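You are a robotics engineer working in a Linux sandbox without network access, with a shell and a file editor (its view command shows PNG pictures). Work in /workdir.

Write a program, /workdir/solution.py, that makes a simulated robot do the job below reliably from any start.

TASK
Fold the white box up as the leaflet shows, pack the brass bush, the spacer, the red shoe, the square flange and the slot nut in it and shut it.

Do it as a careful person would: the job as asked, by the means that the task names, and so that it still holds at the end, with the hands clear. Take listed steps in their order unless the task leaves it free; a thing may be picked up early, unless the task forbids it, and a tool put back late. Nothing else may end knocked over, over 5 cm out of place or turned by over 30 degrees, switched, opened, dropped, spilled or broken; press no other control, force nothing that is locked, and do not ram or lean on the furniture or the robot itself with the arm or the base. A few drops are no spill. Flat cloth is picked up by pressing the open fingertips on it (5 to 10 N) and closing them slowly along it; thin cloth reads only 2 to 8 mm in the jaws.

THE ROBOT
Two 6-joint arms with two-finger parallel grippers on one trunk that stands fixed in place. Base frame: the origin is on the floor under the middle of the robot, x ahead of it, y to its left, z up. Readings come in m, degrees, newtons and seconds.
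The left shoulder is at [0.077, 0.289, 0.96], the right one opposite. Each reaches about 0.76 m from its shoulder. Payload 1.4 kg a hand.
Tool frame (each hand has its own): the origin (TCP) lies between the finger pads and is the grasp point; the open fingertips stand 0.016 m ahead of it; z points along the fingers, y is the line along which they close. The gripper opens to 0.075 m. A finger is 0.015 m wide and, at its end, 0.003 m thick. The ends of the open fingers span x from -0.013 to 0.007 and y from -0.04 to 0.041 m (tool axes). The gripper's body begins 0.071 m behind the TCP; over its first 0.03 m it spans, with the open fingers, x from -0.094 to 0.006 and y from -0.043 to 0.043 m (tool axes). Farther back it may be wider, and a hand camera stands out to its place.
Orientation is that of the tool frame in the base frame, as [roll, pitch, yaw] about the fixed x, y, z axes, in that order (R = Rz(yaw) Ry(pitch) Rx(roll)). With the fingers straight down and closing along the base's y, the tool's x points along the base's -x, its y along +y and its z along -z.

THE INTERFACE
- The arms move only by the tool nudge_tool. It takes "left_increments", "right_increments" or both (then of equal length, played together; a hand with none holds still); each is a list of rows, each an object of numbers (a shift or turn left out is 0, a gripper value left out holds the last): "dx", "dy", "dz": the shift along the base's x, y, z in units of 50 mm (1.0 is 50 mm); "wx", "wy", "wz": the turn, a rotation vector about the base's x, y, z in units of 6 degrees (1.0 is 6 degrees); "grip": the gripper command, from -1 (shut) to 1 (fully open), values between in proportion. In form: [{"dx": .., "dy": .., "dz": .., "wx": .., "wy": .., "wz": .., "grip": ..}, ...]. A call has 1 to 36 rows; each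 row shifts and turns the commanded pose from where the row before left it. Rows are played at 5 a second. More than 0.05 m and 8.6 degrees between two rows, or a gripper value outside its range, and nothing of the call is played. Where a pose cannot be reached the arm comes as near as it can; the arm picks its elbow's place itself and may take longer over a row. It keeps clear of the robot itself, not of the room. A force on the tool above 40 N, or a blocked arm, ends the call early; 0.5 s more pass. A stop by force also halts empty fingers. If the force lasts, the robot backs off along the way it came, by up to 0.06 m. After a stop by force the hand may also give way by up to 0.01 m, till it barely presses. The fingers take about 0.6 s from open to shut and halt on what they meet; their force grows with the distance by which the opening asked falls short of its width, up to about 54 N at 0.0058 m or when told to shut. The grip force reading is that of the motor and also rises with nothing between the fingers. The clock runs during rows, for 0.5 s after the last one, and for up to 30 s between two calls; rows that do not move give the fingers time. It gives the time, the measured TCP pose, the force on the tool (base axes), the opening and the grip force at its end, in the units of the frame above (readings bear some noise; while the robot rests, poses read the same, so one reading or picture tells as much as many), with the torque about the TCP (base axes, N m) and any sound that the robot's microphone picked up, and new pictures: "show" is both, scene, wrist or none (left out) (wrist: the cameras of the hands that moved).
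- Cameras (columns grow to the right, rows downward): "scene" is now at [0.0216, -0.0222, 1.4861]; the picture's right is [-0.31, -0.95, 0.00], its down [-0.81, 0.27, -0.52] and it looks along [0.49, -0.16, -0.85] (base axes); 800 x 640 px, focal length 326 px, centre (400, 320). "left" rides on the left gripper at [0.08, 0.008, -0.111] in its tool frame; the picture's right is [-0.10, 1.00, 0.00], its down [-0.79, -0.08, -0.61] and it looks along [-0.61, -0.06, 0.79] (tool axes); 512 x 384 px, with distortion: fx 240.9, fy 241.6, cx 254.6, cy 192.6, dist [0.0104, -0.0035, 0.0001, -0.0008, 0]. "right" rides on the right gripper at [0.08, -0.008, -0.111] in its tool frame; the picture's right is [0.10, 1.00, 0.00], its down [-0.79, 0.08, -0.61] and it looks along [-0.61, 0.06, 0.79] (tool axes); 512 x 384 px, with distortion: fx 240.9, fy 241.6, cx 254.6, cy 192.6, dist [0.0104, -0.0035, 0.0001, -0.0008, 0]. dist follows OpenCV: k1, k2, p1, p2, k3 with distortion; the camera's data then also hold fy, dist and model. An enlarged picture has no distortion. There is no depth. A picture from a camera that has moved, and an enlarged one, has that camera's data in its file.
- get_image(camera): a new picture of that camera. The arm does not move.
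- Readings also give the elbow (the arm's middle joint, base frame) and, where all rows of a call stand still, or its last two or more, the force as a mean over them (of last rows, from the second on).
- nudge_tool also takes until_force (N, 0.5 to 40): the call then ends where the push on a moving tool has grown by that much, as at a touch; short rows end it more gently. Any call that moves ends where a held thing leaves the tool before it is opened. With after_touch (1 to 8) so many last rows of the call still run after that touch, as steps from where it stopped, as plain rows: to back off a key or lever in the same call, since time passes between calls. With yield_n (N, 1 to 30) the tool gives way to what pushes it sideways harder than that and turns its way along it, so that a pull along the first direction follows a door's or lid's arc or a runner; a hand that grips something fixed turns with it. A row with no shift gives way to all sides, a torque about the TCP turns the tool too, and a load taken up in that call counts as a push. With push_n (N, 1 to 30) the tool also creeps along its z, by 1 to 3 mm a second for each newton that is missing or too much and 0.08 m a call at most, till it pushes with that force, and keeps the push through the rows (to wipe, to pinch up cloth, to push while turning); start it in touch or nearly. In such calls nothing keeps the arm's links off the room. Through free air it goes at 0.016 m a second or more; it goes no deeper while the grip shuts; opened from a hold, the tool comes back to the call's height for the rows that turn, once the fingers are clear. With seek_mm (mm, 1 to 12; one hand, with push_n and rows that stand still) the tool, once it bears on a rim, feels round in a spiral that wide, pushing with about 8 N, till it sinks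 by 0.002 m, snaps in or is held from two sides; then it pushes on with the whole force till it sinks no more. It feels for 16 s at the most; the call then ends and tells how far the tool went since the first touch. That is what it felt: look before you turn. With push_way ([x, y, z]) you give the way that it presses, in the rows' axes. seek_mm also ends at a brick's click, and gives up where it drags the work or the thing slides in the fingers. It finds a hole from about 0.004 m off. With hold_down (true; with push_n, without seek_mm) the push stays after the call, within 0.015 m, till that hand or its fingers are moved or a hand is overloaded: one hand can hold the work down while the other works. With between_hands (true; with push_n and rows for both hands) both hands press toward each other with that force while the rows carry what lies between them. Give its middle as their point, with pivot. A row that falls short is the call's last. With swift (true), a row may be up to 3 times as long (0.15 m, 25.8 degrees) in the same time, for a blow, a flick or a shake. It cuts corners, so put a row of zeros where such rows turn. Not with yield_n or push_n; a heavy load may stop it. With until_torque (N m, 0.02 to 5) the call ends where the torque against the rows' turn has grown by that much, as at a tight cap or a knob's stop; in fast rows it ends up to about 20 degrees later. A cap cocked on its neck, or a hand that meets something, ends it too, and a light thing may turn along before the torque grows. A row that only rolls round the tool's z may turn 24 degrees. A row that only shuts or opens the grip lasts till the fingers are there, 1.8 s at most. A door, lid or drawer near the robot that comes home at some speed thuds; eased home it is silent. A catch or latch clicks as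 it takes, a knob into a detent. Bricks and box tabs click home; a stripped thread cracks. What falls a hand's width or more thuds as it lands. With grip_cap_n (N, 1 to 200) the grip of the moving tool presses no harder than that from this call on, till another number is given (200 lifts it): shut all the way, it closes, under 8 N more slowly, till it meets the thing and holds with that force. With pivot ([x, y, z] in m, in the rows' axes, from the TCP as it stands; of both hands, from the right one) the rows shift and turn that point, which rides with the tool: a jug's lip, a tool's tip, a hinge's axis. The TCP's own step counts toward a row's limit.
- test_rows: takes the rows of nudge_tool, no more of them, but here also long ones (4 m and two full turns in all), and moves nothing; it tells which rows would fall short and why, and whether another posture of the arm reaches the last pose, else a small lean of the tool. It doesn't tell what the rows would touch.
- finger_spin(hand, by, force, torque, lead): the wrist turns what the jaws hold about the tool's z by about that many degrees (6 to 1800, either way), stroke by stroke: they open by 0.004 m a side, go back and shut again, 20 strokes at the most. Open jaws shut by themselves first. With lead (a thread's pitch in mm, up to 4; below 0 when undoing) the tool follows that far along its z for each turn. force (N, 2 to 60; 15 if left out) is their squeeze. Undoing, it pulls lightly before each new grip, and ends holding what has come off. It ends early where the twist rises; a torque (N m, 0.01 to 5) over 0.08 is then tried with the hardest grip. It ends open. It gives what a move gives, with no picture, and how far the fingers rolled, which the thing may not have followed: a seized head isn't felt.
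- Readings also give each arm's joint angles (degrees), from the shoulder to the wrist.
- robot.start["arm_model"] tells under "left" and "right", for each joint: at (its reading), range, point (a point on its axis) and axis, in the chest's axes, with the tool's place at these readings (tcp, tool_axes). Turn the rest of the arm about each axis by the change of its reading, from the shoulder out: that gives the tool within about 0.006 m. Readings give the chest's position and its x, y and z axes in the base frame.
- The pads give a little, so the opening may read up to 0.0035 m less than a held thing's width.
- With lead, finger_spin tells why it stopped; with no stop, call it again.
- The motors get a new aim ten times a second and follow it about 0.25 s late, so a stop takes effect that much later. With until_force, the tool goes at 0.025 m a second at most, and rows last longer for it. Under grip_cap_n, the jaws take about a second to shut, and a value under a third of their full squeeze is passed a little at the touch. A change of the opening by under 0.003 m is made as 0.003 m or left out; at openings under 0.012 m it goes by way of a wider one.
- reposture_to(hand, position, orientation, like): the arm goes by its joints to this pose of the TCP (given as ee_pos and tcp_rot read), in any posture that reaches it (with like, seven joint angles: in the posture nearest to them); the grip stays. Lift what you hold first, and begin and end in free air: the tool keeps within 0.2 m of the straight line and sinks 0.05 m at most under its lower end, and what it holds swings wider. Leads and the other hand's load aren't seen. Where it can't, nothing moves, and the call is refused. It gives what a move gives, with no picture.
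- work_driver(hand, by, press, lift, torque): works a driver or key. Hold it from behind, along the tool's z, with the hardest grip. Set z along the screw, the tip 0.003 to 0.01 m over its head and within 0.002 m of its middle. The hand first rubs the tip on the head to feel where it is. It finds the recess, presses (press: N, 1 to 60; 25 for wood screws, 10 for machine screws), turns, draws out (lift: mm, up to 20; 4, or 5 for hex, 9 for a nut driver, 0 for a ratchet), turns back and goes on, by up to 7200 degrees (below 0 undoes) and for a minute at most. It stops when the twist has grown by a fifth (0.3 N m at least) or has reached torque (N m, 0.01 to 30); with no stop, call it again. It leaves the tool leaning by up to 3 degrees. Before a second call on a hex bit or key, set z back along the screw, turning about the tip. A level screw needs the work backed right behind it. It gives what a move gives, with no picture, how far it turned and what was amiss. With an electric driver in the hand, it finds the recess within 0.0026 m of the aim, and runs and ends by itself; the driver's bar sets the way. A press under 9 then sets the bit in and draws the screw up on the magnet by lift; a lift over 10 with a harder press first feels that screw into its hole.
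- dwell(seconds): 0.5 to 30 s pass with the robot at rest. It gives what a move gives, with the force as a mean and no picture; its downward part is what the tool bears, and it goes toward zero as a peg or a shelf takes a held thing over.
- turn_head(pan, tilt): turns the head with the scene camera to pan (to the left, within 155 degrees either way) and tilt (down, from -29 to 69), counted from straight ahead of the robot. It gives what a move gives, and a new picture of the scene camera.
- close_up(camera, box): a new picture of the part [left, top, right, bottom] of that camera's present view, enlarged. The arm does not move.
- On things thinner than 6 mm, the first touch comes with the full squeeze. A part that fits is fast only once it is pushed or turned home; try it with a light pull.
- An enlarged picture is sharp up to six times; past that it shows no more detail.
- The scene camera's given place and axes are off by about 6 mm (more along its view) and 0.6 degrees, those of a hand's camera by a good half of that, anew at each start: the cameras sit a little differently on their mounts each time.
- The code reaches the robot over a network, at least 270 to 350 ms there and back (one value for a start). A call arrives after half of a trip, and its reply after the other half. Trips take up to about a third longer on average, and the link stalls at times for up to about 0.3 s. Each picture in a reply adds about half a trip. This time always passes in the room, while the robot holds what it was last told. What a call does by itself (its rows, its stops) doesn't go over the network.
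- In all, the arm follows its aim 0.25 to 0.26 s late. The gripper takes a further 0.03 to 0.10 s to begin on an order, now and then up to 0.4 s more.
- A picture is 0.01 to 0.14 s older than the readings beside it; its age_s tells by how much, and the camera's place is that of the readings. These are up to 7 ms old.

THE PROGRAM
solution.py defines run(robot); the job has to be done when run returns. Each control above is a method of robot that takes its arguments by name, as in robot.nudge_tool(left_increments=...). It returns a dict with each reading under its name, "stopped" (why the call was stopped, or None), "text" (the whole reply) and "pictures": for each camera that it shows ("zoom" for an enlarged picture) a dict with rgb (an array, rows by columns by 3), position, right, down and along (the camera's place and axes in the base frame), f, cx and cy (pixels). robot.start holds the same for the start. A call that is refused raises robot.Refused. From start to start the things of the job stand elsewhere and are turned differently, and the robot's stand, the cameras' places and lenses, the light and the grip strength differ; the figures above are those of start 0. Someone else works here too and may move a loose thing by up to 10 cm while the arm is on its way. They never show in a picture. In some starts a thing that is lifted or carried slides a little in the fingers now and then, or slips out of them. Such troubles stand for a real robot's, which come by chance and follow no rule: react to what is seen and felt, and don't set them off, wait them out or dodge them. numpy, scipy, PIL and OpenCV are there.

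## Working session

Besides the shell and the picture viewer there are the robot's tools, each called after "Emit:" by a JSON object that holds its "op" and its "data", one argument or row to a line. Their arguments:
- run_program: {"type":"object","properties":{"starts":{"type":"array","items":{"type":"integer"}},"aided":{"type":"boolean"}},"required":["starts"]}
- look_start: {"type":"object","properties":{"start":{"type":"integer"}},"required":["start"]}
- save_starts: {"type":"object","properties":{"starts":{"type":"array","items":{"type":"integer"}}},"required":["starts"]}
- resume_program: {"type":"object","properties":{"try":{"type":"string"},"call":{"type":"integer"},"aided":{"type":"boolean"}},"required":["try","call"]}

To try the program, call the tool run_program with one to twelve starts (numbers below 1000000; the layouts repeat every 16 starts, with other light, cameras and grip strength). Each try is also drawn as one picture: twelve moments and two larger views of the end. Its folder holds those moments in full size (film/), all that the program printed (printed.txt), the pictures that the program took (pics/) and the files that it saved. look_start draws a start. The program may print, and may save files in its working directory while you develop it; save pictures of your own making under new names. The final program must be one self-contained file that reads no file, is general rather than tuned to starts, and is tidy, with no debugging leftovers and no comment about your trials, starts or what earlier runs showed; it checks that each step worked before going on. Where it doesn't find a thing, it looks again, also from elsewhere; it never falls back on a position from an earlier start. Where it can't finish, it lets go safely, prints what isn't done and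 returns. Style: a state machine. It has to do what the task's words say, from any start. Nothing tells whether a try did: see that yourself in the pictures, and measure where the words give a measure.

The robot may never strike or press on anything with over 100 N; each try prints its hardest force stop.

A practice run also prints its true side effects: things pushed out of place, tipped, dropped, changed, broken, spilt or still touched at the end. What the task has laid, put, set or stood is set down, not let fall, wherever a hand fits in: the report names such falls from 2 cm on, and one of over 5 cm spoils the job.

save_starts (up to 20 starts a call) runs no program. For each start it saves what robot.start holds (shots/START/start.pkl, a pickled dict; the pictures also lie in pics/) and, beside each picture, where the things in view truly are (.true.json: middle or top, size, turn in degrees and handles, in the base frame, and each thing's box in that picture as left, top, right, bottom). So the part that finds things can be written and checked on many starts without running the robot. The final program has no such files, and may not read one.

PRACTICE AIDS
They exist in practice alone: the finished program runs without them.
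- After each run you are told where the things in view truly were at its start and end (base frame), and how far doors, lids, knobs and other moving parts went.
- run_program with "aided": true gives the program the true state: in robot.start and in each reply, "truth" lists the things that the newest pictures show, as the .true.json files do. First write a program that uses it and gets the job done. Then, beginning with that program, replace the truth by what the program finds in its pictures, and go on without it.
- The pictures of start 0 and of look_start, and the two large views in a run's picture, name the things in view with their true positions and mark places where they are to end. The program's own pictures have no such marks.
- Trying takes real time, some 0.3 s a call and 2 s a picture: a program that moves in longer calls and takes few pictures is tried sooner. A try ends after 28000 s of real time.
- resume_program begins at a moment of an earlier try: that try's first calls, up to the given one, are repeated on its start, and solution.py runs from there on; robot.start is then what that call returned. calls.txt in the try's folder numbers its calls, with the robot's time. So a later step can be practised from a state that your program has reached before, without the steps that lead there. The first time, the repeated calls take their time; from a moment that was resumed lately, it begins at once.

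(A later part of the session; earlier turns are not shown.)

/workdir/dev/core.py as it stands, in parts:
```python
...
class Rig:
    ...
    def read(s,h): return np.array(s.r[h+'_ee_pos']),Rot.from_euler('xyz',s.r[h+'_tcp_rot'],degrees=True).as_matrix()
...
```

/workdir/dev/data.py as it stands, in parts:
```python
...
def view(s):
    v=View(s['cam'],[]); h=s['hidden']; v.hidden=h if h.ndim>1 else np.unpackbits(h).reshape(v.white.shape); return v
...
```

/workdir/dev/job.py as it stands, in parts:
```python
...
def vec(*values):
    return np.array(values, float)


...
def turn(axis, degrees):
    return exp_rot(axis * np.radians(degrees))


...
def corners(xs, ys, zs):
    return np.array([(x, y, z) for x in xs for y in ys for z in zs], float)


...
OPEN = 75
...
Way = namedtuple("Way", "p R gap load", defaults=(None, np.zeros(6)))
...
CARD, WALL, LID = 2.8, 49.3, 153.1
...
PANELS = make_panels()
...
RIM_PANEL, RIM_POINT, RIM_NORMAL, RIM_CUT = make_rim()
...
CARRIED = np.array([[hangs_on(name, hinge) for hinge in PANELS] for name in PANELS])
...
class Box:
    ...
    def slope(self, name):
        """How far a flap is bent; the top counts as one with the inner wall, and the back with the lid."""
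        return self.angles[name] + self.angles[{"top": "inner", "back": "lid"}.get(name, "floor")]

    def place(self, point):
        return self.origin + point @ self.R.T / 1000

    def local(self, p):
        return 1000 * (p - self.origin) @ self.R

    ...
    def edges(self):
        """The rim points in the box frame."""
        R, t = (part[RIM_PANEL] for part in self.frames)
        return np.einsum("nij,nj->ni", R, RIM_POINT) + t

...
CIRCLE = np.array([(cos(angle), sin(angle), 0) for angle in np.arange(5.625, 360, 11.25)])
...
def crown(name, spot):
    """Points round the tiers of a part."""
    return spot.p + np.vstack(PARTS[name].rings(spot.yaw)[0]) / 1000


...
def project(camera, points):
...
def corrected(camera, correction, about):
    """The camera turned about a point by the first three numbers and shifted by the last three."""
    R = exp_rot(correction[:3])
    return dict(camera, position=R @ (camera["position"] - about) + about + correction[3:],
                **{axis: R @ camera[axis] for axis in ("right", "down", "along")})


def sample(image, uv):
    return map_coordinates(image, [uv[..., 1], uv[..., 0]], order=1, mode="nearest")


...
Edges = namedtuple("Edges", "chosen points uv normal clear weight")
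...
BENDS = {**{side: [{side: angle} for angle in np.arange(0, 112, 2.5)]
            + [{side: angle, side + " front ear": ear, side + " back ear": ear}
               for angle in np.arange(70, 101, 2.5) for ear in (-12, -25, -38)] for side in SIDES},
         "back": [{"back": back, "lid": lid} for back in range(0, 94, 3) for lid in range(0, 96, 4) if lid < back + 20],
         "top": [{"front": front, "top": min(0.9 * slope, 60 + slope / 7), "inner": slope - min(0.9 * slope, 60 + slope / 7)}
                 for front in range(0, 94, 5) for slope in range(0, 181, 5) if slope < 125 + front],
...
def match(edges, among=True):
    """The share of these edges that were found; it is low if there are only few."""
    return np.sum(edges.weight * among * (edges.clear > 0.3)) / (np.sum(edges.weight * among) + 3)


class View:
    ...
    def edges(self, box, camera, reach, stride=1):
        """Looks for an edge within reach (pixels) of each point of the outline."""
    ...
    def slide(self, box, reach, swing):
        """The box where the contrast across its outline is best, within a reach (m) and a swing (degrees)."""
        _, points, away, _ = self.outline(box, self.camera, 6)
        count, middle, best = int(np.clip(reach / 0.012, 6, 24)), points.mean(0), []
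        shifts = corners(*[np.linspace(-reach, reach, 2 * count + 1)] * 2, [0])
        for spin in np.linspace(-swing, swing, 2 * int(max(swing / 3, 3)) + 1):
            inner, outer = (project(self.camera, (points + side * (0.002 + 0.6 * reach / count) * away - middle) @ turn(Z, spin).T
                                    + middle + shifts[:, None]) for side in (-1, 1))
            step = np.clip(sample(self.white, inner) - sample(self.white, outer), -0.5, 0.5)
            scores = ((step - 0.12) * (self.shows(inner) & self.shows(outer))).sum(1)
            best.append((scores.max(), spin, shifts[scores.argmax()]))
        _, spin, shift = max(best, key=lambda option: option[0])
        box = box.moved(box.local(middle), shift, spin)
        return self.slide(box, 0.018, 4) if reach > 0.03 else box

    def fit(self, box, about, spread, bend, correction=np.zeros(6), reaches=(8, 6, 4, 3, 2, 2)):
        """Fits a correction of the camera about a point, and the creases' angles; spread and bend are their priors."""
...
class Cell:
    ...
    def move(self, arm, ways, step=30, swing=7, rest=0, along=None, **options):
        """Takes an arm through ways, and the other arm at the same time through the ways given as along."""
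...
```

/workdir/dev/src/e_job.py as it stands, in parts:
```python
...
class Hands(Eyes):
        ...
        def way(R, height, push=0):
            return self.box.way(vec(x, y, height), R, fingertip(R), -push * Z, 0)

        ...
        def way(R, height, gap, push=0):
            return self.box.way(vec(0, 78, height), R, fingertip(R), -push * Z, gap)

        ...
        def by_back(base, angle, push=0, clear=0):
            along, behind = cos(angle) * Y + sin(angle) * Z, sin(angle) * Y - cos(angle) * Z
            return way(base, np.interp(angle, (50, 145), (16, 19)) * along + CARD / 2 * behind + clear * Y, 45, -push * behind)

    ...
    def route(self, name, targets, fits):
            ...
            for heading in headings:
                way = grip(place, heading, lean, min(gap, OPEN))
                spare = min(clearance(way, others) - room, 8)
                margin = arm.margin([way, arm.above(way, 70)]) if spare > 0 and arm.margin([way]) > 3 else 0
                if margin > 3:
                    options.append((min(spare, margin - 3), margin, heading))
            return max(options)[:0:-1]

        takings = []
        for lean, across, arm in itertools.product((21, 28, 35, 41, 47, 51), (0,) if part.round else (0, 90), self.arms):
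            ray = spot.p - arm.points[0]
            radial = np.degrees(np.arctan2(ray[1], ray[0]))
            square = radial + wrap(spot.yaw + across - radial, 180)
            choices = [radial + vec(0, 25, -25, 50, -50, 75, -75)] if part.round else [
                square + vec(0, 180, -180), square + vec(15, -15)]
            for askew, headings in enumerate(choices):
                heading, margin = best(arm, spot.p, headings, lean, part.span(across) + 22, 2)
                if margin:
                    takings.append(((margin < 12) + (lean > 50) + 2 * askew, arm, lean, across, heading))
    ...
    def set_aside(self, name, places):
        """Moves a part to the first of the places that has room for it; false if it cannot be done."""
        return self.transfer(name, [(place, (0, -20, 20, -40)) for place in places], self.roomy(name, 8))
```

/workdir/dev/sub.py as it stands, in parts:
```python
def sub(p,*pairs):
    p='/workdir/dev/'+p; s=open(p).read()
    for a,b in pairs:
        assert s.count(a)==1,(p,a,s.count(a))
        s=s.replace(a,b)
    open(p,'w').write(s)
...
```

```bash
cd /workdir/dev; cat src/d_eyes.py; cat harness.py | head -80; cat build.py
```

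```text
# ---------------------------------------------------------------------------------------- looking

TABLE = 0.74
FROM_AFAR = (32, 24, 16, 12, 8, 6, 4, 3, 2, 2)


def grid(xs, ys, z, step):
    return corners(np.arange(*xs, step), np.arange(*ys, step), [z])


class Eyes(Cell):
    """Keeps track of the box and the parts."""

    def __init__(self, robot):
        super().__init__(robot)
        self.parts = {}

    def expect(self, **angles):
        self.box = self.box.changed(**angles)

    def box_view(self):
        return self.scene_view(self.box.place(-50 * Y), 0.32)

    def find_blank(self):
        """Finds the flat blank, and from its known shape the table's height and the scene camera's tilt."""
        self.scene_error = np.zeros(6)
        for side in (-0.08, -0.25, 0.1):
            self.face(vec(0.42, side, TABLE))
            self.box = self.scene_view().slide(Box(0.45, side - 0.08, 0, TABLE), 0.27, 45)
            view = self.box_view()
            fit = view.fit(view.slide(self.box, 0.03, 6), self.box.origin, vec(12, 12, 40, 12, 12, 20) / 1000, 1,
                           reaches=FROM_AFAR[2:])
            if match(fit.edges) > 0.7:
                break
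        else:
            raise Setback("the flat blank is not in sight")
        eye = view.camera["position"]
        shift = corrected(view.camera, fit.correction, self.box.origin)["position"] - eye
        self.scene_error = np.r_[fit.correction[:2], 0, 0, 0, np.clip(shift[2], -0.018, 0.018)]
        self.table = TABLE - shift[2] + self.scene_error[5]
        self.box = Box(*(fit.box.origin - shift)[:2], fit.box.yaw, self.table)
        self.locate()

    def find_line(self):
        """Finds the yellow line that ends this job's part of the table; it begins at the table's front edge."""
        view, xs, ys = self.scene_view(), np.arange(0.1, 0.7, 0.003), np.arange(0, 0.55, 0.003)
        uv = project(view.camera, corners(xs, ys, [self.table]).reshape(len(xs), len(ys), 3))
        yellow = (sample(view.tone[..., 1] - view.tone[..., 2], uv) > 0.6) & view.shows(uv)
        counts = np.convolve(yellow.sum(0), np.ones(7) / 7, "same")
        if counts.max() < 30:
            raise Setback("the yellow line is not in sight")
        column = counts.argmax()
        self.edge, self.line = xs[yellow[:, max(column - 3, 0):column + 4].any(1).argmax()], ys[column]

    def locate(self):
        """Finds the box and the angles of its creases with the scene camera; a lifted lid hides most of them."""
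        bent = ["back"] if self.box.slope("back") > 15 else []
        suspect = ["tuck"] if bent else [name for name in BENDS if name not in SIDES or self.box.angles[name + " front ear"] < 45]
        for reach, flaps in ((0.03, (bent, suspect)), (0.16, ()), (0.03, (bent, suspect))):
            box, share = self.box_view().track(self.box, self.box.origin, vec(2, 2, 40, 8, 8, 1) / 1000, reach, *flaps)
            if share > 0.75 or not flaps:
                self.box = box
            if share > 0.75 and flaps:
                return
        raise Setback("the box is not seen as it should be")

    def locate_by(self, arm, flap=None):
        """Finds the box, and the angle of a flap, with a hand's camera."""
        view, about = self.hand_view(arm), vec(*arm.finger()[:2], self.table)
        for reach in (0.024, 0.05):
            box, share = view.track(self.box, about, vec(12, 12, 40, 8, 8, 2) / 1000, reach, [flap] if flap else [])
            if share > 0.72:
                seen = {name: box.angles[name] for name in PANELS if flap and hangs_on(name, next(iter(BENDS[flap][0])))}
                self.box = Box(*box.origin[:2], box.yaw, self.table, {**self.box.angles, **seen})
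                return
        raise Setback(f"the {arm.name} hand does not see the box as it should be")

    def check_hand(self, arm):
        """Learns an arm's errors from where its camera sees the box."""
        view, hand = self.hand_view(arm), arm.pose().p
        spread, slid = np.repeat([0.08, 0.02], 3) / min(1 + len(arm.lessons), 5), view.slide(self.box, 0.03, 9)
        guess = np.r_[0, 0, np.radians(self.box.yaw - slid.yaw), self.box.place(slid.local(hand)) - hand]
        fit = max((view.fit(self.box, hand, spread, 1, start, reaches) for start in (0 * guess, guess)
                   for reaches in (FROM_AFAR, FROM_AFAR[3:])), key=lambda fit: merit(fit.edges))
        if match(fit.edges) > 0.72:
            weight = np.linalg.cholesky(np.linalg.inv(4 * fit.doubt + np.diag(np.repeat([0.002, 0.0007], 3) ** 2))).T
            arm.learn(weight @ arm.basis(arm.q), weight @ fit.correction)

    def outlooks(self):
        """Views of the work place: first from the head, then from the hands, which see behind the box's walls."""
        yield self.box_view()
        yield self.scene_view(vec(self.edge + 0.2, self.line - 0.13, self.table), 0.3)
        for arm, y, z in ((self.left, 100, 170), (self.right, -120, 200)):
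            self.travel(arm, self.box.way(vec(40, y, z), ahead(0), np.zeros(3), gap=OPEN), rest=2)
            view = self.hand_view(arm)
            self.park(arm)
            yield view

    def find_parts(self):
        places = grid((self.edge + 0.005, self.edge + 0.52), (self.line - 0.8, self.line + 0.13), self.table, 0.005)
        ground = grid((self.edge + 0.02, self.edge + 0.33), (self.line - 0.65, self.line), self.table, 0.01)
        found = dict.fromkeys(PARTS, (None, 0))
        for number, view in enumerate(self.outlooks()):
            tint = view.tint(self.box, ground)
            for name in PARTS:
                if found[name][1] < (0.8 if number < 2 else 0.55):
                    found[name] = max(found[name], view.seek(name, tint, self.box, places), key=lambda option: option[1])
            worst = min(found, key=lambda name: found[name][1])
            if found[worst][1] > (0.55 if number else 0.8):
                break
        if found[worst][1] < 0.42:
            raise Setback(f"the {worst} is not in sight")
        self.parts = {name: spot for name, (spot, _) in found.items()}

    def find_part(self, name, arm):
        """Where the hand has to go for a part. What its camera cannot tell, the distance, is kept from the head's view."""
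        view, before = self.hand_view(arm), self.parts[name].p
        ground = grid((max(before[0] - 0.1, self.edge), before[0] + 0.1), before[1] + vec(-0.1, 0.1), self.table, 0.01)
        places = grid(before[0] + vec(-0.04, 0.04), before[1] + vec(-0.04, 0.04), self.table, 0.005)
        spot, score = view.seek(name, view.tint(self.box, ground), self.box, places)
        if score < 0.4 or np.linalg.norm(spot.p - before) > 0.03:
            raise Setback(f"the {name} is no longer in its place")
        ray = unit(spot.p - view.camera["position"])
        return Spot(spot.p - ray / ray[2] * np.clip((spot.p - before) @ ray * ray[2], -0.005, 0.005), spot.yaw)
"""Development harness: checkpoints, truth log, optional truth in place of vision."""
import sys,pickle,os,traceback,time
sys.path.insert(0,'/workdir/dev')
exec(open('/workdir/dev/build.py').read())
import job
from job import *
np.set_printoptions(precision=1,suppress=True,linewidth=200)
TRUE={'front wall':'front','wall top':'top','inner wall':'inner','back wall':'back','lid':'lid','left side':'far','right side':'near','left front ear':'far front ear','right front ear':'near front ear','left back ear':'far back ear','right back ear':'near back ear','left lid wing':'far wing','right lid wing':'near wing','lid flap':'tuck'}
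SHORT={'far front ear':'fF','near front ear':'nF','far back ear':'fB','near back ear':'nB','far wing':'fW','near wing':'nW'}
KNOWN={'time_s','stopped','text','pictures','truth','heard','chest position','chest axes','head pan, tilt'}
class Tap:
    def __init__(s,robot,n=0): s.r=robot; s.n=n; s.start=robot.start; s.Refused=robot.Refused; s.T={}; s.last=robot.start; s.shots=[]; s.calls=[]; s.sounds=''; s.note(robot.start)
    def note(s,r):
        s.now={x['name'].replace('white box ',''):x for x in r.get('truth') or []}; s.T.update(s.now)
    def __getattr__(s,k):
        def f(**a):
            r=getattr(s.r,k)(**a); s.n+=1; s.note(r); s.sounds+=str(r.get('heard') or '')+(' STOP:'+r['stopped'][11:70] if r.get('stopped') else '')
            if 'left_ee_pos' in r: s.last=r
            odd=[x for x in r if x not in KNOWN and not x.startswith(('left_','right_')) and 'allow' not in x and 'stops so' not in x and r[x]] 
            if odd: s.sounds+=' KEYS:'+str({x:str(r[x])[:200] for x in odd})
            s.calls.append((k,a,r['text']))
            return r
        return f
LOG=None
LAYOUT={}
exec(open('/workdir/dev/layout.py').read())
def log(*a): print(*a,file=LOG,flush=True)
class Dev(Job):
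    truthful=True; table=.74; lost=.15
    def angles(s,fresh=True):
        T=s.robot.now if fresh else s.robot.T
        return {TRUE.get(n,n):t['now'] for n,t in T.items() if 'now' in t}
    def true_box(s):
        T=s.robot.T; b=T['white box']; yaw=wrap(b['yaw']-180); now=s.robot.now
        P=[(PANELS[TRUE[n]].hinge[:2]*([1,1]),np.array(now[n]['pivot'][:2])) for n in('front wall','back wall','left side','right side') if n in now]
        if len(P)>1:
            a=np.array([p for p,_ in P]); c=np.array([p for _,p in P])*1000; a0=a-a.mean(0); c0=c-c.mean(0)
            y=np.degrees(np.arctan2((a0[:,0]*c0[:,1]-a0[:,1]*c0[:,0]).sum(),(a0*c0).sum())); yaw=yaw+np.clip(y-yaw,-.5,.5)*.7
        return Box(*b['centre'][:2],yaw,.74,{**dict.fromkeys(PANELS,0.),**s.angles(False)})
    def brief(s):
        T=s.robot.now; o=''
        if 'white box' in T and s.box: b=T['white box']; d=s.box.local(np.array(b['centre'])).round().astype(int); y=wrap(b['yaw']-180-s.box.yaw); o=(f"box{d} {y:.0f}" if abs(d).max()>1 or abs(y)>1 else '')+(f" tilt{b['tilt']}" if b['tilt'] else '')
        A=s.angles(); old=s.__dict__.setdefault('seen',{})
        o+=' '+' '.join(f'{SHORT.get(n,n)}={v:.0f}' for n,v in A.items() if abs(v-old.get(n,0))>.7)
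        old.update({n:v for n,v in A.items() if abs(v-old.get(n,0))>.7})
        return o
    def play(s,commands,**k):
        f=sys._getframe(1)
        if f.f_code.co_name=='move': f=f.f_back
        name=f.f_code.co_name; n=s.fine.get(name,999)
        def show(arm):
            p=arm.pose(); J=arm.chain(arm.q)[3]; fl=J@(arm.FLEX*arm.torques()); p=Way(p.p-fl[:3],exp_rot(-fl[3:])@p.R); b=s.box or Box(0,0,0,.74); snd=s.robot.sounds; s.robot.sounds=''
            tips=sorted([b.local(p.p+p.R@fingertip(p.R,y*arm.gap/2)/1000).round().astype(int) for y in((-1,1) if arm.gap>8 else (0,))],key=lambda t:t[2])
            log(s.robot.n,f'{name}:{f.f_lineno}',arm.name[0],*tips,f"g{arm.gap:.1f}"+(f"/{s.robot.last[arm.name+'_grip_force']:.0f}" if 0.5<arm.gap<74 else ''),'F',(arm.effort()@b.R).round().astype(int),f"ft{np.linalg.norm(s.robot.last[arm.name+'_ft_force']):.0f}",s.brief(),snd,f'APART {s.apart():.0f}'*int(s.apart()<20))
        for i in range(0,len(commands),n):
            try: super().play(commands[i:i+n],**k)
            finally:
                if not(name in('travel','rise') and s.quiet):
                    if s.film and s.box and name in s.film: s.peek()
                    [show(a) for a in commands[0] if f.f_code.co_name!='play']
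            if any(np.linalg.norm(a.read[0]-a.command[0])>s.lost for a in commands[0]): raise RuntimeError('lost command')
    def anchor(s,arm):
        lag=lambda:np.r_[1000*(arm.read[0]-arm.command[0]),np.degrees(log_rot(arm.read[1]@arm.command[1].T))]
        a=lag(); t=s.robot.last['time_s']; super().anchor(arm); log(s.robot.n,'anchor',arm.name,a,lag(),round(s.robot.last['time_s']-t,1))
    def apart(s):
        H=s.hulls(); axes=np.vstack([np.eye(3),s.left.pose().R.T,s.right.pose().R.T]).T
        return 1000*min(np.maximum((a@axes).min(0)-(b@axes).max(0),(b@axes).min(0)-(a@axes).max(0)).max() for a in H[:5] for b in H[9:14])
    def peek(s,r=.17):
        s.scene_view(s.box.place(vec(*s.focus)),r)
    def keep(s,kind,v):
        s.robot.shots.append(dict(n=s.robot.n,kind=kind,cam=v.camera,hidden=np.packbits(v.hidden),T=dict(s.robot.T),now=list(s.robot.now),box=s.box and (s.box.origin,s.box.yaw,dict(s.box.angles))))
    def diff(s,flap=None):
        A=s.angles(); B=dict(s.box.angles)
        if 'top' in A and 'inner' in A: A['top']+=A.pop('inner'); B['top']+=B['inner']
        return ' '.join(f'{SHORT.get(n,n)}~{B[n]:.0f}/{A[n]:.0f}' for n in A if abs(A[n]-B[n])>5 and (flap is None or n==flap))
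    def scene_view(s,*a):
        v=super().scene_view(*a); s.keep('scene',v); return v
    def hand_view(s,arm):
        v=super().hand_view(arm); s.keep(arm.name,v); return v
    def locate(s,*a):
import glob
src=''.join(open(f).read() for f in sorted(glob.glob('/workdir/dev/src/*.py')))
open('/workdir/dev/job.py','w').write(src)
```

```bash
cd /workdir/dev; cp -r src src_bak_1245; python3 build.py; cp job.py /tmp/job_before.py; for f in src/*.py; do awk -v f=$f 'length>120 {print f":"FNR":"length": "$0}' $f; done
```

```text
src/a_base.py:267:121:             q = np.clip(q, np.maximum(self.range[:, 0] + 4, vec(-180, -180, 28, -180, -180, -180)), self.range[:, 1] - 4)
src/a_base.py:273:123:         wound = self.solve(self.command[0] - self.trim + p - self.read[0], self.command[1] @ self.read[1].T @ R, self.q)[0]
src/b_box.py:150:122:     """Whether it is round, its length and width at some heights, its bore (all mm), its tint and its place in the box."""
src/b_box.py:170:123:             return np.vstack([points, CIRCLE[::2] * self.bore / 2 + self.tiers[-1][2] * Z]), np.vstack([out, -CIRCLE[::2]])
src/b_box.py:176:127:     "brass bush": Part(True, [(38, 38, 0), (38, 38, 3), (28, 28, 20)], 0, (0.04, -0.4, -0.65), (0.08, 0.17, 0.45), (-44, -31)),
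src/b_box.py:180:125:     "slot nut": Part(False, [(32, 30, 0), (32, 30, 8), (32, 18, 20)], 0, (-0.13, 0.26, -1.6), (0.15, 0.25, 0.35), (-1, -33))}
src/b_box.py:183:123: NEIGHBOURS = np.vstack([corners((depth - 0.02, depth, depth + 0.02), np.arange(start, 0.3, 0.02), np.arange(top, 0, -0.02))
src/c_vision.py:47:125:          "top": [{"front": front, "top": min(0.9 * slope, 60 + slope / 7), "inner": slope - min(0.9 * slope, 60 + slope / 7)}
src/c_vision.py:109:122:         clear = np.clip((peak - 0.04) / 0.2, 0, 1) * (peak >= np.maximum(before, after)) * np.exp(-(offsets / reach) ** 2)
src/c_vision.py:114:124:         return Edges(*(part[seen] for part in (chosen, points, uv + offset[:, None] * normal, normal, clear[best], weight)))
src/c_vision.py:122:130:             inner, outer = (project(self.camera, (points + side * (0.002 + 0.6 * reach / count) * away - middle) @ turn(Z, spin).T
src/c_vision.py:138:135:             uv, *moved = (((project(camera, edges.points + step) - edges.uv) * edges.normal).sum(1) for step in (0, *1e-4 * np.eye(3)))
src/c_vision.py:142:127:             swing = (np.cross(axes, edges.points[:, None] - hinges) * slope[:, None]).sum(2) * CARRIED[RIM_PANEL[edges.chosen]]
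src/c_vision.py:149:125:             box = first.changed(**{name: first.angles[name] + change for name, change in zip(PANELS, (numbers * scale)[6:])})
src/c_vision.py:156:123:         camera, fits = corrected(self.camera, fit.correction, about), [self.fit(fit.box, about, spread, 6, fit.correction)]
src/c_vision.py:167:121:         """The box as this picture shows it, within reach (m) of where it was, and the share of its outline that matches.
src/c_vision.py:176:128:             if flap in bent or match(fit.edges, np.isin(list(PANELS), list(BENDS[flap][0]))[RIM_PANEL[fit.edges.chosen]]) < 0.7:
src/c_vision.py:211:121:         alike = (sample(unlike, project(self.camera, places[:, None] + (11 * CIRCLE[::4] + 12 * Z) / 1000)) < 2.5).sum(1)
src/d_cell.py:38:123:                                        np.linalg.norm((goal.load - start.load)[:3]) / 5) for start, goal in legs.values()))
src/d_eyes.py:60:130:         suspect = ["tuck"] if bent else [name for name in BENDS if name not in SIDES or self.box.angles[name + " front ear"] < 45]
src/d_eyes.py:75:121:                 seen = {name: box.angles[name] for name in PANELS if flap and hangs_on(name, next(iter(BENDS[flap][0])))}
src/d_eyes.py:109:121:                     found[name] = max(found[name], view.seek(name, tint, self.box, places), key=lambda option: option[1])
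src/d_eyes.py:118:123:         """Where the hand has to go for a part. What its camera cannot tell, the distance, is kept from the head's view."""
src/e_job.py:50:121:         """Lowers a fingertip through heights and on to the ground, till the arm bears on it; learns the height there."""
src/e_job.py:70:123:         self.move(arm, [way(R, height) for height in (15, *np.arange(8, deep, -4), deep, deep)] + [way(R, CARD - 1, push)])
src/e_job.py:90:123:         self.move(arm, [Way(arm.aim.p + self.box.R @ step / 1000, arm.aim.R) for step in (vec(0, 2, 56), vec(0, 110, 85))],
src/e_job.py:126:125:         outer, overhangs = np.sign(R[:, 1] @ flap.out), self.box.place(flap.hinge + length * flap.out)[0] < self.edge - 0.005
src/e_job.py:132:126:         self.touch(arm, lambda height: way(rock, OPEN, 0, height, OPEN), (length * sin(angle) + 25, 14, 8), -outer * OPEN / 2)
src/e_job.py:160:121:                 self.move(arm, [self.box.way(point, R, fingertip(R, outer * gap / 2), -flap.press * Z)], rest=2, swing=5)
src/e_job.py:164:122:                   + [way(rock, OPEN, push=0, jaws=OPEN), way(rock / 2, OPEN, push=0, height=length + 10)], grip_cap_n=200)
src/e_job.py:188:122:         """Takes the inner wall up by its edge and pushes it over, from close to its crease, till the fingers are at last.
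src/e_job.py:205:127:             return way(base, np.interp(angle, (50, 145), (16, 19)) * along + CARD / 2 * behind + clear * Y, 45, -push * behind)
src/e_job.py:220:129:         self.move(arm, [by_back(base, angle, np.interp(angle, (35, 60), (5, 12))) for angle in np.linspace(35, last, last // 9)],
src/e_job.py:222:124:         self.move(arm, [by_back(base, angle, 0, 2) for angle in np.linspace(last - 10, 30, 6)] + [by_back(base, 30, 0, 22)])
src/e_job.py:290:125:             return self.box.way(PANELS["back"].hinge + 79 * X + 150 * along + 22 * up + height * Z, R, vec(0, 0, 8), gap=gap)
src/e_job.py:298:124:         self.move(arm, [way(R, angle, None) for angle in range(60, 30, -6)] + [way(R, 32, 30)] * 3, step=15, grip_cap_n=200)
src/e_job.py:343:121:         for lean, across, arm in itertools.product((21, 28, 35, 41, 47, 51), (0,) if part.round else (0, 90), self.arms):
src/e_job.py:407:126:                 self.move(arm, [arm.aim._replace(gap=arm.gap + 30 * (arm.gap > 1), load=np.zeros(6))], rest=2, grip_cap_n=200)
src/e_job.py:412:122:         return np.all(np.abs(self.box.local(crown(name, spot or self.parts[name]))[:, :2] + (0, 7)) < vec(75, 70) + slack)
src/f_job.py:102:122:             self.bend(arm, side, self.sweep, [self.inward(arm, lean) for lean in (28, 20, 38)], lambda: self.is_set(side))
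src/f_job.py:143:125:         option = self.posture(arm, options, lambda option: [way(option, 0, 40, 60), way(option, 0, 40), way(option, 48, 40)])
src/f_job.py:158:129:             return self.box.way(vec(0, y, height), R, fingertip(R, gap / 2), -push * Y - down * Z, gap if jaws is None else jaws)
src/f_job.py:176:126:             self.move(arm, [way(base, 84, 13, 24, 0, 0)] * 2 + [way(base, 83, 14, 10, 0, -2, jaws=0)], rest=4, grip_cap_n=200)
src/f_job.py:229:124:             return min(np.linalg.norm(self.parts[name].p - place) for place in relay) > 0.02 and self.set_aside(name, relay)
src/f_job.py:248:121:         """Takes the lid over until the wings are in, and holds it there with one right finger, the other behind the box.
src/f_job.py:261:123:         self.move(arm, [self.on_lid(R, swing, 118, push=1) for swing in np.arange(157, max(rest, 100), -5)[::-1]], step=15)
src/f_job.py:275:125:             return self.on_lid(tilt(Y, 0.8 * (155 - swing)) @ base, swing, 67 + 0.15 * (swing - 155), OPEN, push, 0, backing)
src/f_job.py:301:125:         R = self.posture(arm, [tilt(Y, 3) @ ahead(lean) for lean in (18, 26, 34)], lambda R: [way(R, top), way(R, top + 55)])
```

```bash
cd /workdir/dev; cat > /tmp/wrap.py <<'EOF'
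exec(open('/workdir/dev/sub.py').read())
def brk(path, *items):
    lines=open(path).read().split('\n')
    for number, token in sorted(items, reverse=True):
        line=lines[number-1]; assert len(line)>120,(path,number)
        assert line.count(token)==1,(path,number,token,line.count(token))
        at=line.index(token); stack=[]
        for i,c in enumerate(line[:at]):
            if c in '([{': stack.append(i)
            elif c in ')]}' and stack: stack.pop()
        indent=stack[-1]+1 if stack else None
        assert indent,(path,number)
        lines[number-1:number]=[line[:at].rstrip(),' '*indent+line[at:]]
    open(path,'w').write('\n'.join(lines))
brk('src/a_base.py',(267,'self.range[:, 1] - 4'),(273,'self.command[1] @'))
brk('src/b_box.py',(176,'(0.04, -0.4'),(180,'(-0.13, 0.26'),(183,'np.arange(top'))
brk('src/c_vision.py',(47,'"inner"'),(114,'for XX') if 0 else (149,'for name, change'),(138,'for step'),(211,'< 2.5') if 0 else (176,'np.isin') if 0 else (142,'* CARRIED') if 0 else (47,'"inner"')) if 0 else None
brk('src/c_vision.py',(47,'"inner"'),(149,'for name, change'),(138,'for step'))
brk('src/d_eyes.py',(60,'if name not in'),(75,'if flap and'),(109,'key='))
brk('src/e_job.py',(132,'-outer'),(160,'rest=2'),(205,'-push * behind'),(290,'R, vec(0, 0, 8)'),(298,'step=15'),(407,'rest=2'))
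brk('src/f_job.py',(102,'lambda:'),(143,'lambda option'),(158,'gap if jaws'),(176,'rest=4'),(261,'step=15'),(275,'OPEN, push'),(301,'lambda R'))
sub('src/b_box.py',
 ('"""Whether it is round, its length and width at some heights, its bore (all mm), its tint and its place in the box."""',
  '"""Whether it is round, its length and width at some heights and its bore (mm), its tint, its place in the box."""'),
 ("            return np.vstack([points, CIRCLE[::2] * self.bore / 2 + self.tiers[-1][2] * Z]), np.vstack([out, -CIRCLE[::2]])\n",
  "            bore = CIRCLE[::2] * self.bore / 2 + self.tiers[-1][2] * Z\n            return np.vstack([points, bore]), np.vstack([out, -CIRCLE[::2]])\n"))
sub('src/c_vision.py',
 ("        clear = np.clip((peak - 0.04) / 0.2, 0, 1) * (peak >= np.maximum(before, after)) * np.exp(-(offsets / reach) ** 2)\n",
  "        clear = np.clip((peak - 0.04) / 0.2, 0, 1) * (peak >= np.maximum(before, after))\n        clear = clear * np.exp(-(offsets / reach) ** 2)\n"),
 ("        return Edges(*(part[seen] for part in (chosen, points, uv + offset[:, None] * normal, normal, clear[best], weight)))\n",
  "        found = uv + offset[:, None] * normal\n        return Edges(*(part[seen] for part in (chosen, points, found, normal, clear[best], weight)))\n"),
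 ("""            inner, outer = (project(self.camera, (points + side * (0.002 + 0.6 * reach / count) * away - middle) @ turn(Z, spin).T
                                    + middle + shifts[:, None]) for side in (-1, 1))
""","""            inner, outer = (project(self.camera, band @ turn(Z, spin).T + middle + shifts[:, None]) for band in bands)
"""),
 ("        shifts = corners(*[np.linspace(-reach, reach, 2 * count + 1)] * 2, [0])\n",
  "        shifts = corners(*[np.linspace(-reach, reach, 2 * count + 1)] * 2, [0])\n        bands = [points + side * (0.002 + 0.6 * reach / count) * away - middle for side in (-1, 1)]\n"),
 ("            swing = (np.cross(axes, edges.points[:, None] - hinges) * slope[:, None]).sum(2) * CARRIED[RIM_PANEL[edges.chosen]]\n",
  "            swing = (np.cross(axes, edges.points[:, None] - hinges) * slope[:, None]).sum(2)\n            swing *= CARRIED[RIM_PANEL[edges.chosen]]\n"),
 ("        camera, fits = corrected(self.camera, fit.correction, about), [self.fit(fit.box, about, spread, 6, fit.correction)]\n",
  "        camera = corrected(self.camera, fit.correction, about)\n        fits = [self.fit(fit.box, about, spread, 6, fit.correction)]\n"),
 ('"""The box as this picture shows it, within reach (m) of where it was, and the share of its outline that matches.',
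  '"""The box as this picture shows it, within reach (m) of where it was, and the share of its rim that matches.'),
 ("            if flap in bent or match(fit.edges, np.isin(list(PANELS), list(BENDS[flap][0]))[RIM_PANEL[fit.edges.chosen]]) < 0.7:\n",
  "            own = np.isin(list(PANELS), list(BENDS[flap][0]))[RIM_PANEL[fit.edges.chosen]]\n            if flap in bent or match(fit.edges, own) < 0.7:\n"),
 ("        alike = (sample(unlike, project(self.camera, places[:, None] + (11 * CIRCLE[::4] + 12 * Z) / 1000)) < 2.5).sum(1)\n",
  "        probes = places[:, None] + (11 * CIRCLE[::4] + 12 * Z) / 1000\n        alike = (sample(unlike, project(self.camera, probes)) < 2.5).sum(1)\n"))
sub('src/d_cell.py',
 ("np.linalg.norm((goal.load - start.load)[:3]) / 5) for start, goal in legs.values()))",
  "np.linalg.norm((goal.load - start.load)[:3]) / 5)\n                                   for start, goal in legs.values()))"))
sub('src/d_eyes.py',
 ('"""Where the hand has to go for a part. What its camera cannot tell, the distance, is kept from the head\'s view."""',
  '"""Where the hand has to go for a part. The distance, which its camera cannot tell, stays as last seen."""'))
sub('src/e_job.py',
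 ('"""Lowers a fingertip through heights and on to the ground, till the arm bears on it; learns the height there."""',
  '"""Lowers a fingertip through heights to the ground, till the arm bears on it; learns the height there."""'),
 ("        self.move(arm, [way(R, height) for height in (15, *np.arange(8, deep, -4), deep, deep)] + [way(R, CARD - 1, push)])\n",
  "        self.move(arm, [way(R, height) for height in (15, *np.arange(8, deep, -4), deep, deep)]\n                  + [way(R, CARD - 1, push)])\n"),
 ("""        self.move(arm, [Way(arm.aim.p + self.box.R @ step / 1000, arm.aim.R) for step in (vec(0, 2, 56), vec(0, 110, 85))],
                  grip_cap_n=200)
""","""        steps = vec(0, 2, 56), vec(0, 110, 85)
        self.move(arm, [Way(arm.aim.p + self.box.R @ step / 1000, arm.aim.R) for step in steps], grip_cap_n=200)
"""),
 ("        outer, overhangs = np.sign(R[:, 1] @ flap.out), self.box.place(flap.hinge + length * flap.out)[0] < self.edge - 0.005\n",
  "        outer = np.sign(R[:, 1] @ flap.out)\n        overhangs = self.box.place(flap.hinge + length * flap.out)[0] < self.edge - 0.005\n"),
 ("way(rock / 2, OPEN, push=0, height=length + 10)], grip_cap_n=200)","way(rock / 2, OPEN, push=0, height=length + 10)],\n                  grip_cap_n=200)"),
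 ('"""Takes the inner wall up by its edge and pushes it over, from close to its crease, till the fingers are at last.',
  '"""Takes the inner wall up by its edge and pushes it over, from close to its crease, to the angle last.'),
 ("""        self.move(arm, [by_back(base, angle, np.interp(angle, (35, 60), (5, 12))) for angle in np.linspace(35, last, last // 9)],
                  step=10, rest=2)
""","""        self.move(arm, [by_back(base, angle, np.interp(angle, (35, 60), (5, 12)))
                        for angle in np.linspace(35, last, last // 9)], step=10, rest=2)
"""),
 ("np.linspace(last - 10, 30, 6)] + [by_back(base, 30, 0, 22)])","np.linspace(last - 10, 30, 6)]\n                  + [by_back(base, 30, 0, 22)])"),
 ("""        takings = []
        for lean, across, arm in itertools.product((21, 28, 35, 41, 47, 51), (0,) if part.round else (0, 90), self.arms):
""","""        takings, ways_across = [], (0,) if part.round else (0, 90)
        for lean, across, arm in itertools.product((21, 28, 35, 41, 47, 51), ways_across, self.arms):
"""),
 ("        return np.all(np.abs(self.box.local(crown(name, spot or self.parts[name]))[:, :2] + (0, 7)) < vec(75, 70) + slack)\n",
  "        outline = self.box.local(crown(name, spot or self.parts[name]))[:, :2]\n        return np.all(np.abs(outline + (0, 7)) < vec(75, 70) + slack)\n"))
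sub('src/f_job.py',
 ("            return min(np.linalg.norm(self.parts[name].p - place) for place in relay) > 0.02 and self.set_aside(name, relay)\n",
  "            away = min(np.linalg.norm(self.parts[name].p - place) for place in relay)\n            return away > 0.02 and self.set_aside(name, relay)\n"),
 ('"""Takes the lid over until the wings are in, and holds it there with one right finger, the other behind the box.',
  '"""Takes the lid over until the wings are in, and holds it with one right finger, the other behind the box.'))
EOF
python3 /tmp/wrap.py; python3 build.py; awk 'length>120 {print FNR":"length": "$0}' job.py; python3 - <<'EOF'
import ast,difflib
a=ast.unparse(ast.parse(open('/tmp/job_before.py').read())).split('\n'); b=ast.unparse(ast.parse(open('/workdir/dev/job.py').read())).split('\n')
for l in difflib.unified_diff(a,b,lineterm='',n=0):
    if not l.startswith('@@'): print(l[:210])
EOF
```

```text
--- 
+++ 
-    """Whether it is round, its length and width at some heights, its bore (all mm), its tint and its place in the box."""
+    """Whether it is round, its length and width at some heights and its bore (mm), its tint, its place in the box."""
-            return (np.vstack([points, CIRCLE[::2] * self.bore / 2 + self.tiers[-1][2] * Z]), np.vstack([out, -CIRCLE[::2]]))
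+            bore = CIRCLE[::2] * self.bore / 2 + self.tiers[-1][2] * Z
+            return (np.vstack([points, bore]), np.vstack([out, -CIRCLE[::2]]))
-        clear = np.clip((peak - 0.04) / 0.2, 0, 1) * (peak >= np.maximum(before, after)) * np.exp(-(offsets / reach) ** 2)
+        clear = np.clip((peak - 0.04) / 0.2, 0, 1) * (peak >= np.maximum(before, after))
+        clear = clear * np.exp(-(offsets / reach) ** 2)
-        return Edges(*(part[seen] for part in (chosen, points, uv + offset[:, None] * normal, normal, clear[best], weight)))
+        found = uv + offset[:, None] * normal
+        return Edges(*(part[seen] for part in (chosen, points, found, normal, clear[best], weight)))
+        bands = [points + side * (0.002 + 0.6 * reach / count) * away - middle for side in (-1, 1)]
-            inner, outer = (project(self.camera, (points + side * (0.002 + 0.6 * reach / count) * away - middle) @ turn(Z, spin).T + middle + shifts[:, None]) for side in (-1, 1))
+            inner, outer = (project(self.camera, band @ turn(Z, spin).T + middle + shifts[:, None]) for band in bands)
-            swing = (np.cross(axes, edges.points[:, None] - hinges) * slope[:, None]).sum(2) * CARRIED[RIM_PANEL[edges.chosen]]
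+            swing = (np.cross(axes, edges.points[:, None] - hinges) * slope[:, None]).sum(2)
+            swing *= CARRIED[RIM_PANEL[edges.chosen]]
-        camera, fits = (corrected(self.camera, fit.correction, about), [self.fit(fit.box, about, spread, 6, fit.correction)])
+        camera = corrected(self.camera, fit.correction, about)
+        fits = [self.fit(fit.box, about, spread, 6, fit.correction)]
-        """The box as this picture shows it, within reach (m) of where it was, and the share of its outline that matches.
+        """The box as this picture shows it, within reach (m) of where it was, and the share of its rim that matches.
-            if flap in bent or match(fit.edges, np.isin(list(PANELS), list(BENDS[flap][0]))[RIM_PANEL[fit.edges.chosen]]) < 0.7:
+            own = np.isin(list(PANELS), list(BENDS[flap][0]))[RIM_PANEL[fit.edges.chosen]]
+            if flap in bent or match(fit.edges, own) < 0.7:
-        alike = (sample(unlike, project(self.camera, places[:, None] + (11 * CIRCLE[::4] + 12 * Z) / 1000)) < 2.5).sum(1)
+        probes = places[:, None] + (11 * CIRCLE[::4] + 12 * Z) / 1000
+        alike = (sample(unlike, project(self.camera, probes)) < 2.5).sum(1)
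-        """Where the hand has to go for a part. What its camera cannot tell, the distance, is kept from the head's view."""
+        """Where the hand has to go for a part. The distance, which its camera cannot tell, stays as last seen."""
-        """Lowers a fingertip through heights and on to the ground, till the arm bears on it; learns the height there."""
+        """Lowers a fingertip through heights to the ground, till the arm bears on it; learns the height there."""
-        self.move(arm, [Way(arm.aim.p + self.box.R @ step / 1000, arm.aim.R) for step in (vec(0, 2, 56), vec(0, 110, 85))], grip_cap_n=200)
+        steps = (vec(0, 2, 56), vec(0, 110, 85))
+        self.move(arm, [Way(arm.aim.p + self.box.R @ step / 1000, arm.aim.R) for step in steps], grip_cap_n=200)
-        outer, overhangs = (np.sign(R[:, 1] @ flap.out), self.box.place(flap.hinge + length * flap.out)[0] < self.edge - 0.005)
+        outer = np.sign(R[:, 1] @ flap.out)
+        overhangs = self.box.place(flap.hinge + length * flap.out)[0] < self.edge - 0.005
-        """Takes the inner wall up by its edge and pushes it over, from close to its crease, till the fingers are at last.
+        """Takes the inner wall up by its edge and pushes it over, from close to its crease, to the angle last.
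-        takings = []
-        for lean, across, arm in itertools.product((21, 28, 35, 41, 47, 51), (0,) if part.round else (0, 90), self.arms):
+        takings, ways_across = ([], (0,) if part.round else (0, 90))
+        for lean, across, arm in itertools.product((21, 28, 35, 41, 47, 51), ways_across, self.arms):
-        return np.all(np.abs(self.box.local(crown(name, spot or self.parts[name]))[:, :2] + (0, 7)) < vec(75, 70) + slack)
+        outline = self.box.local(crown(name, spot or self.parts[name]))[:, :2]
+        return np.all(np.abs(outline + (0, 7)) < vec(75, 70) + slack)
-            return min((np.linalg.norm(self.parts[name].p - place) for place in relay)) > 0.02 and self.set_aside(name, relay)
+            away = min((np.linalg.norm(self.parts[name].p - place) for place in relay))
+            return away > 0.02 and self.set_aside(name, relay)
-        """Takes the lid over until the wings are in, and holds it there with one right finger, the other behind the box.
+        """Takes the lid over until the wings are in, and holds it with one right finger, the other behind the box.
```

```bash
cd /workdir/dev; python3 - <<'EOF'
import ast,re,collections
src=open('job.py').read(); t=ast.parse(src)
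names=collections.Counter(); attrs=collections.Counter(); defs=[]
for n in ast.walk(t):
    if isinstance(n,ast.Name) and isinstance(n.ctx,ast.Load): names[n.id]+=1
    if isinstance(n,ast.Attribute) and isinstance(n.ctx,ast.Load): attrs[n.attr]+=1
for n in ast.walk(t):
    if isinstance(n,(ast.FunctionDef,ast.ClassDef)) and not names[n.name] and not attrs[n.name]: print('def',n.name)
    if isinstance(n,ast.Name) and isinstance(n.ctx,ast.Store) and not names[n.id] and not attrs[n.id] and n.id!='_': print('var',n.id,n.lineno)
    if isinstance(n,ast.Attribute) and isinstance(n.ctx,ast.Store) and not attrs[n.attr]: print('attr',n.attr,n.lineno)
    if isinstance(n,(ast.Import,ast.ImportFrom)):
        for a in n.names:
            if not names[(a.asname or a.name)]: print('imp',a.name)
for f in ast.walk(t):
    if isinstance(f,ast.FunctionDef):
        loads={n.id for n in ast.walk(f) if isinstance(n,ast.Name) and isinstance(n.ctx,ast.Load)}
        for a in f.args.args:
            if a.arg not in loads and a.arg!='self': print('arg',f.name,a.arg)
        for n in ast.walk(f):
            if isinstance(n,ast.Name) and isinstance(n.ctx,ast.Store) and n.id not in loads and n.id!='_': print('local',f.name,n.id)
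EOF
cp job.py ../solution.py; cp job.py sol_v2.py; wc ../solution.py; grep -n "open(\|pickle\|truth\|print" ../solution.py; python3 -c "
import sys; sys.path.insert(0,'/workdir'); import solution"; df -h /workdir | tail -1
```

```text
def run
 1825 12304 97904 ../solution.py
1804:        print("Not done:", ", ".join([*folding, *packing, "shutting the box"]))
1824:            print(f"{state.__name__}: {trouble}")
/dev/vda        252G   15G   67G  18% /
```

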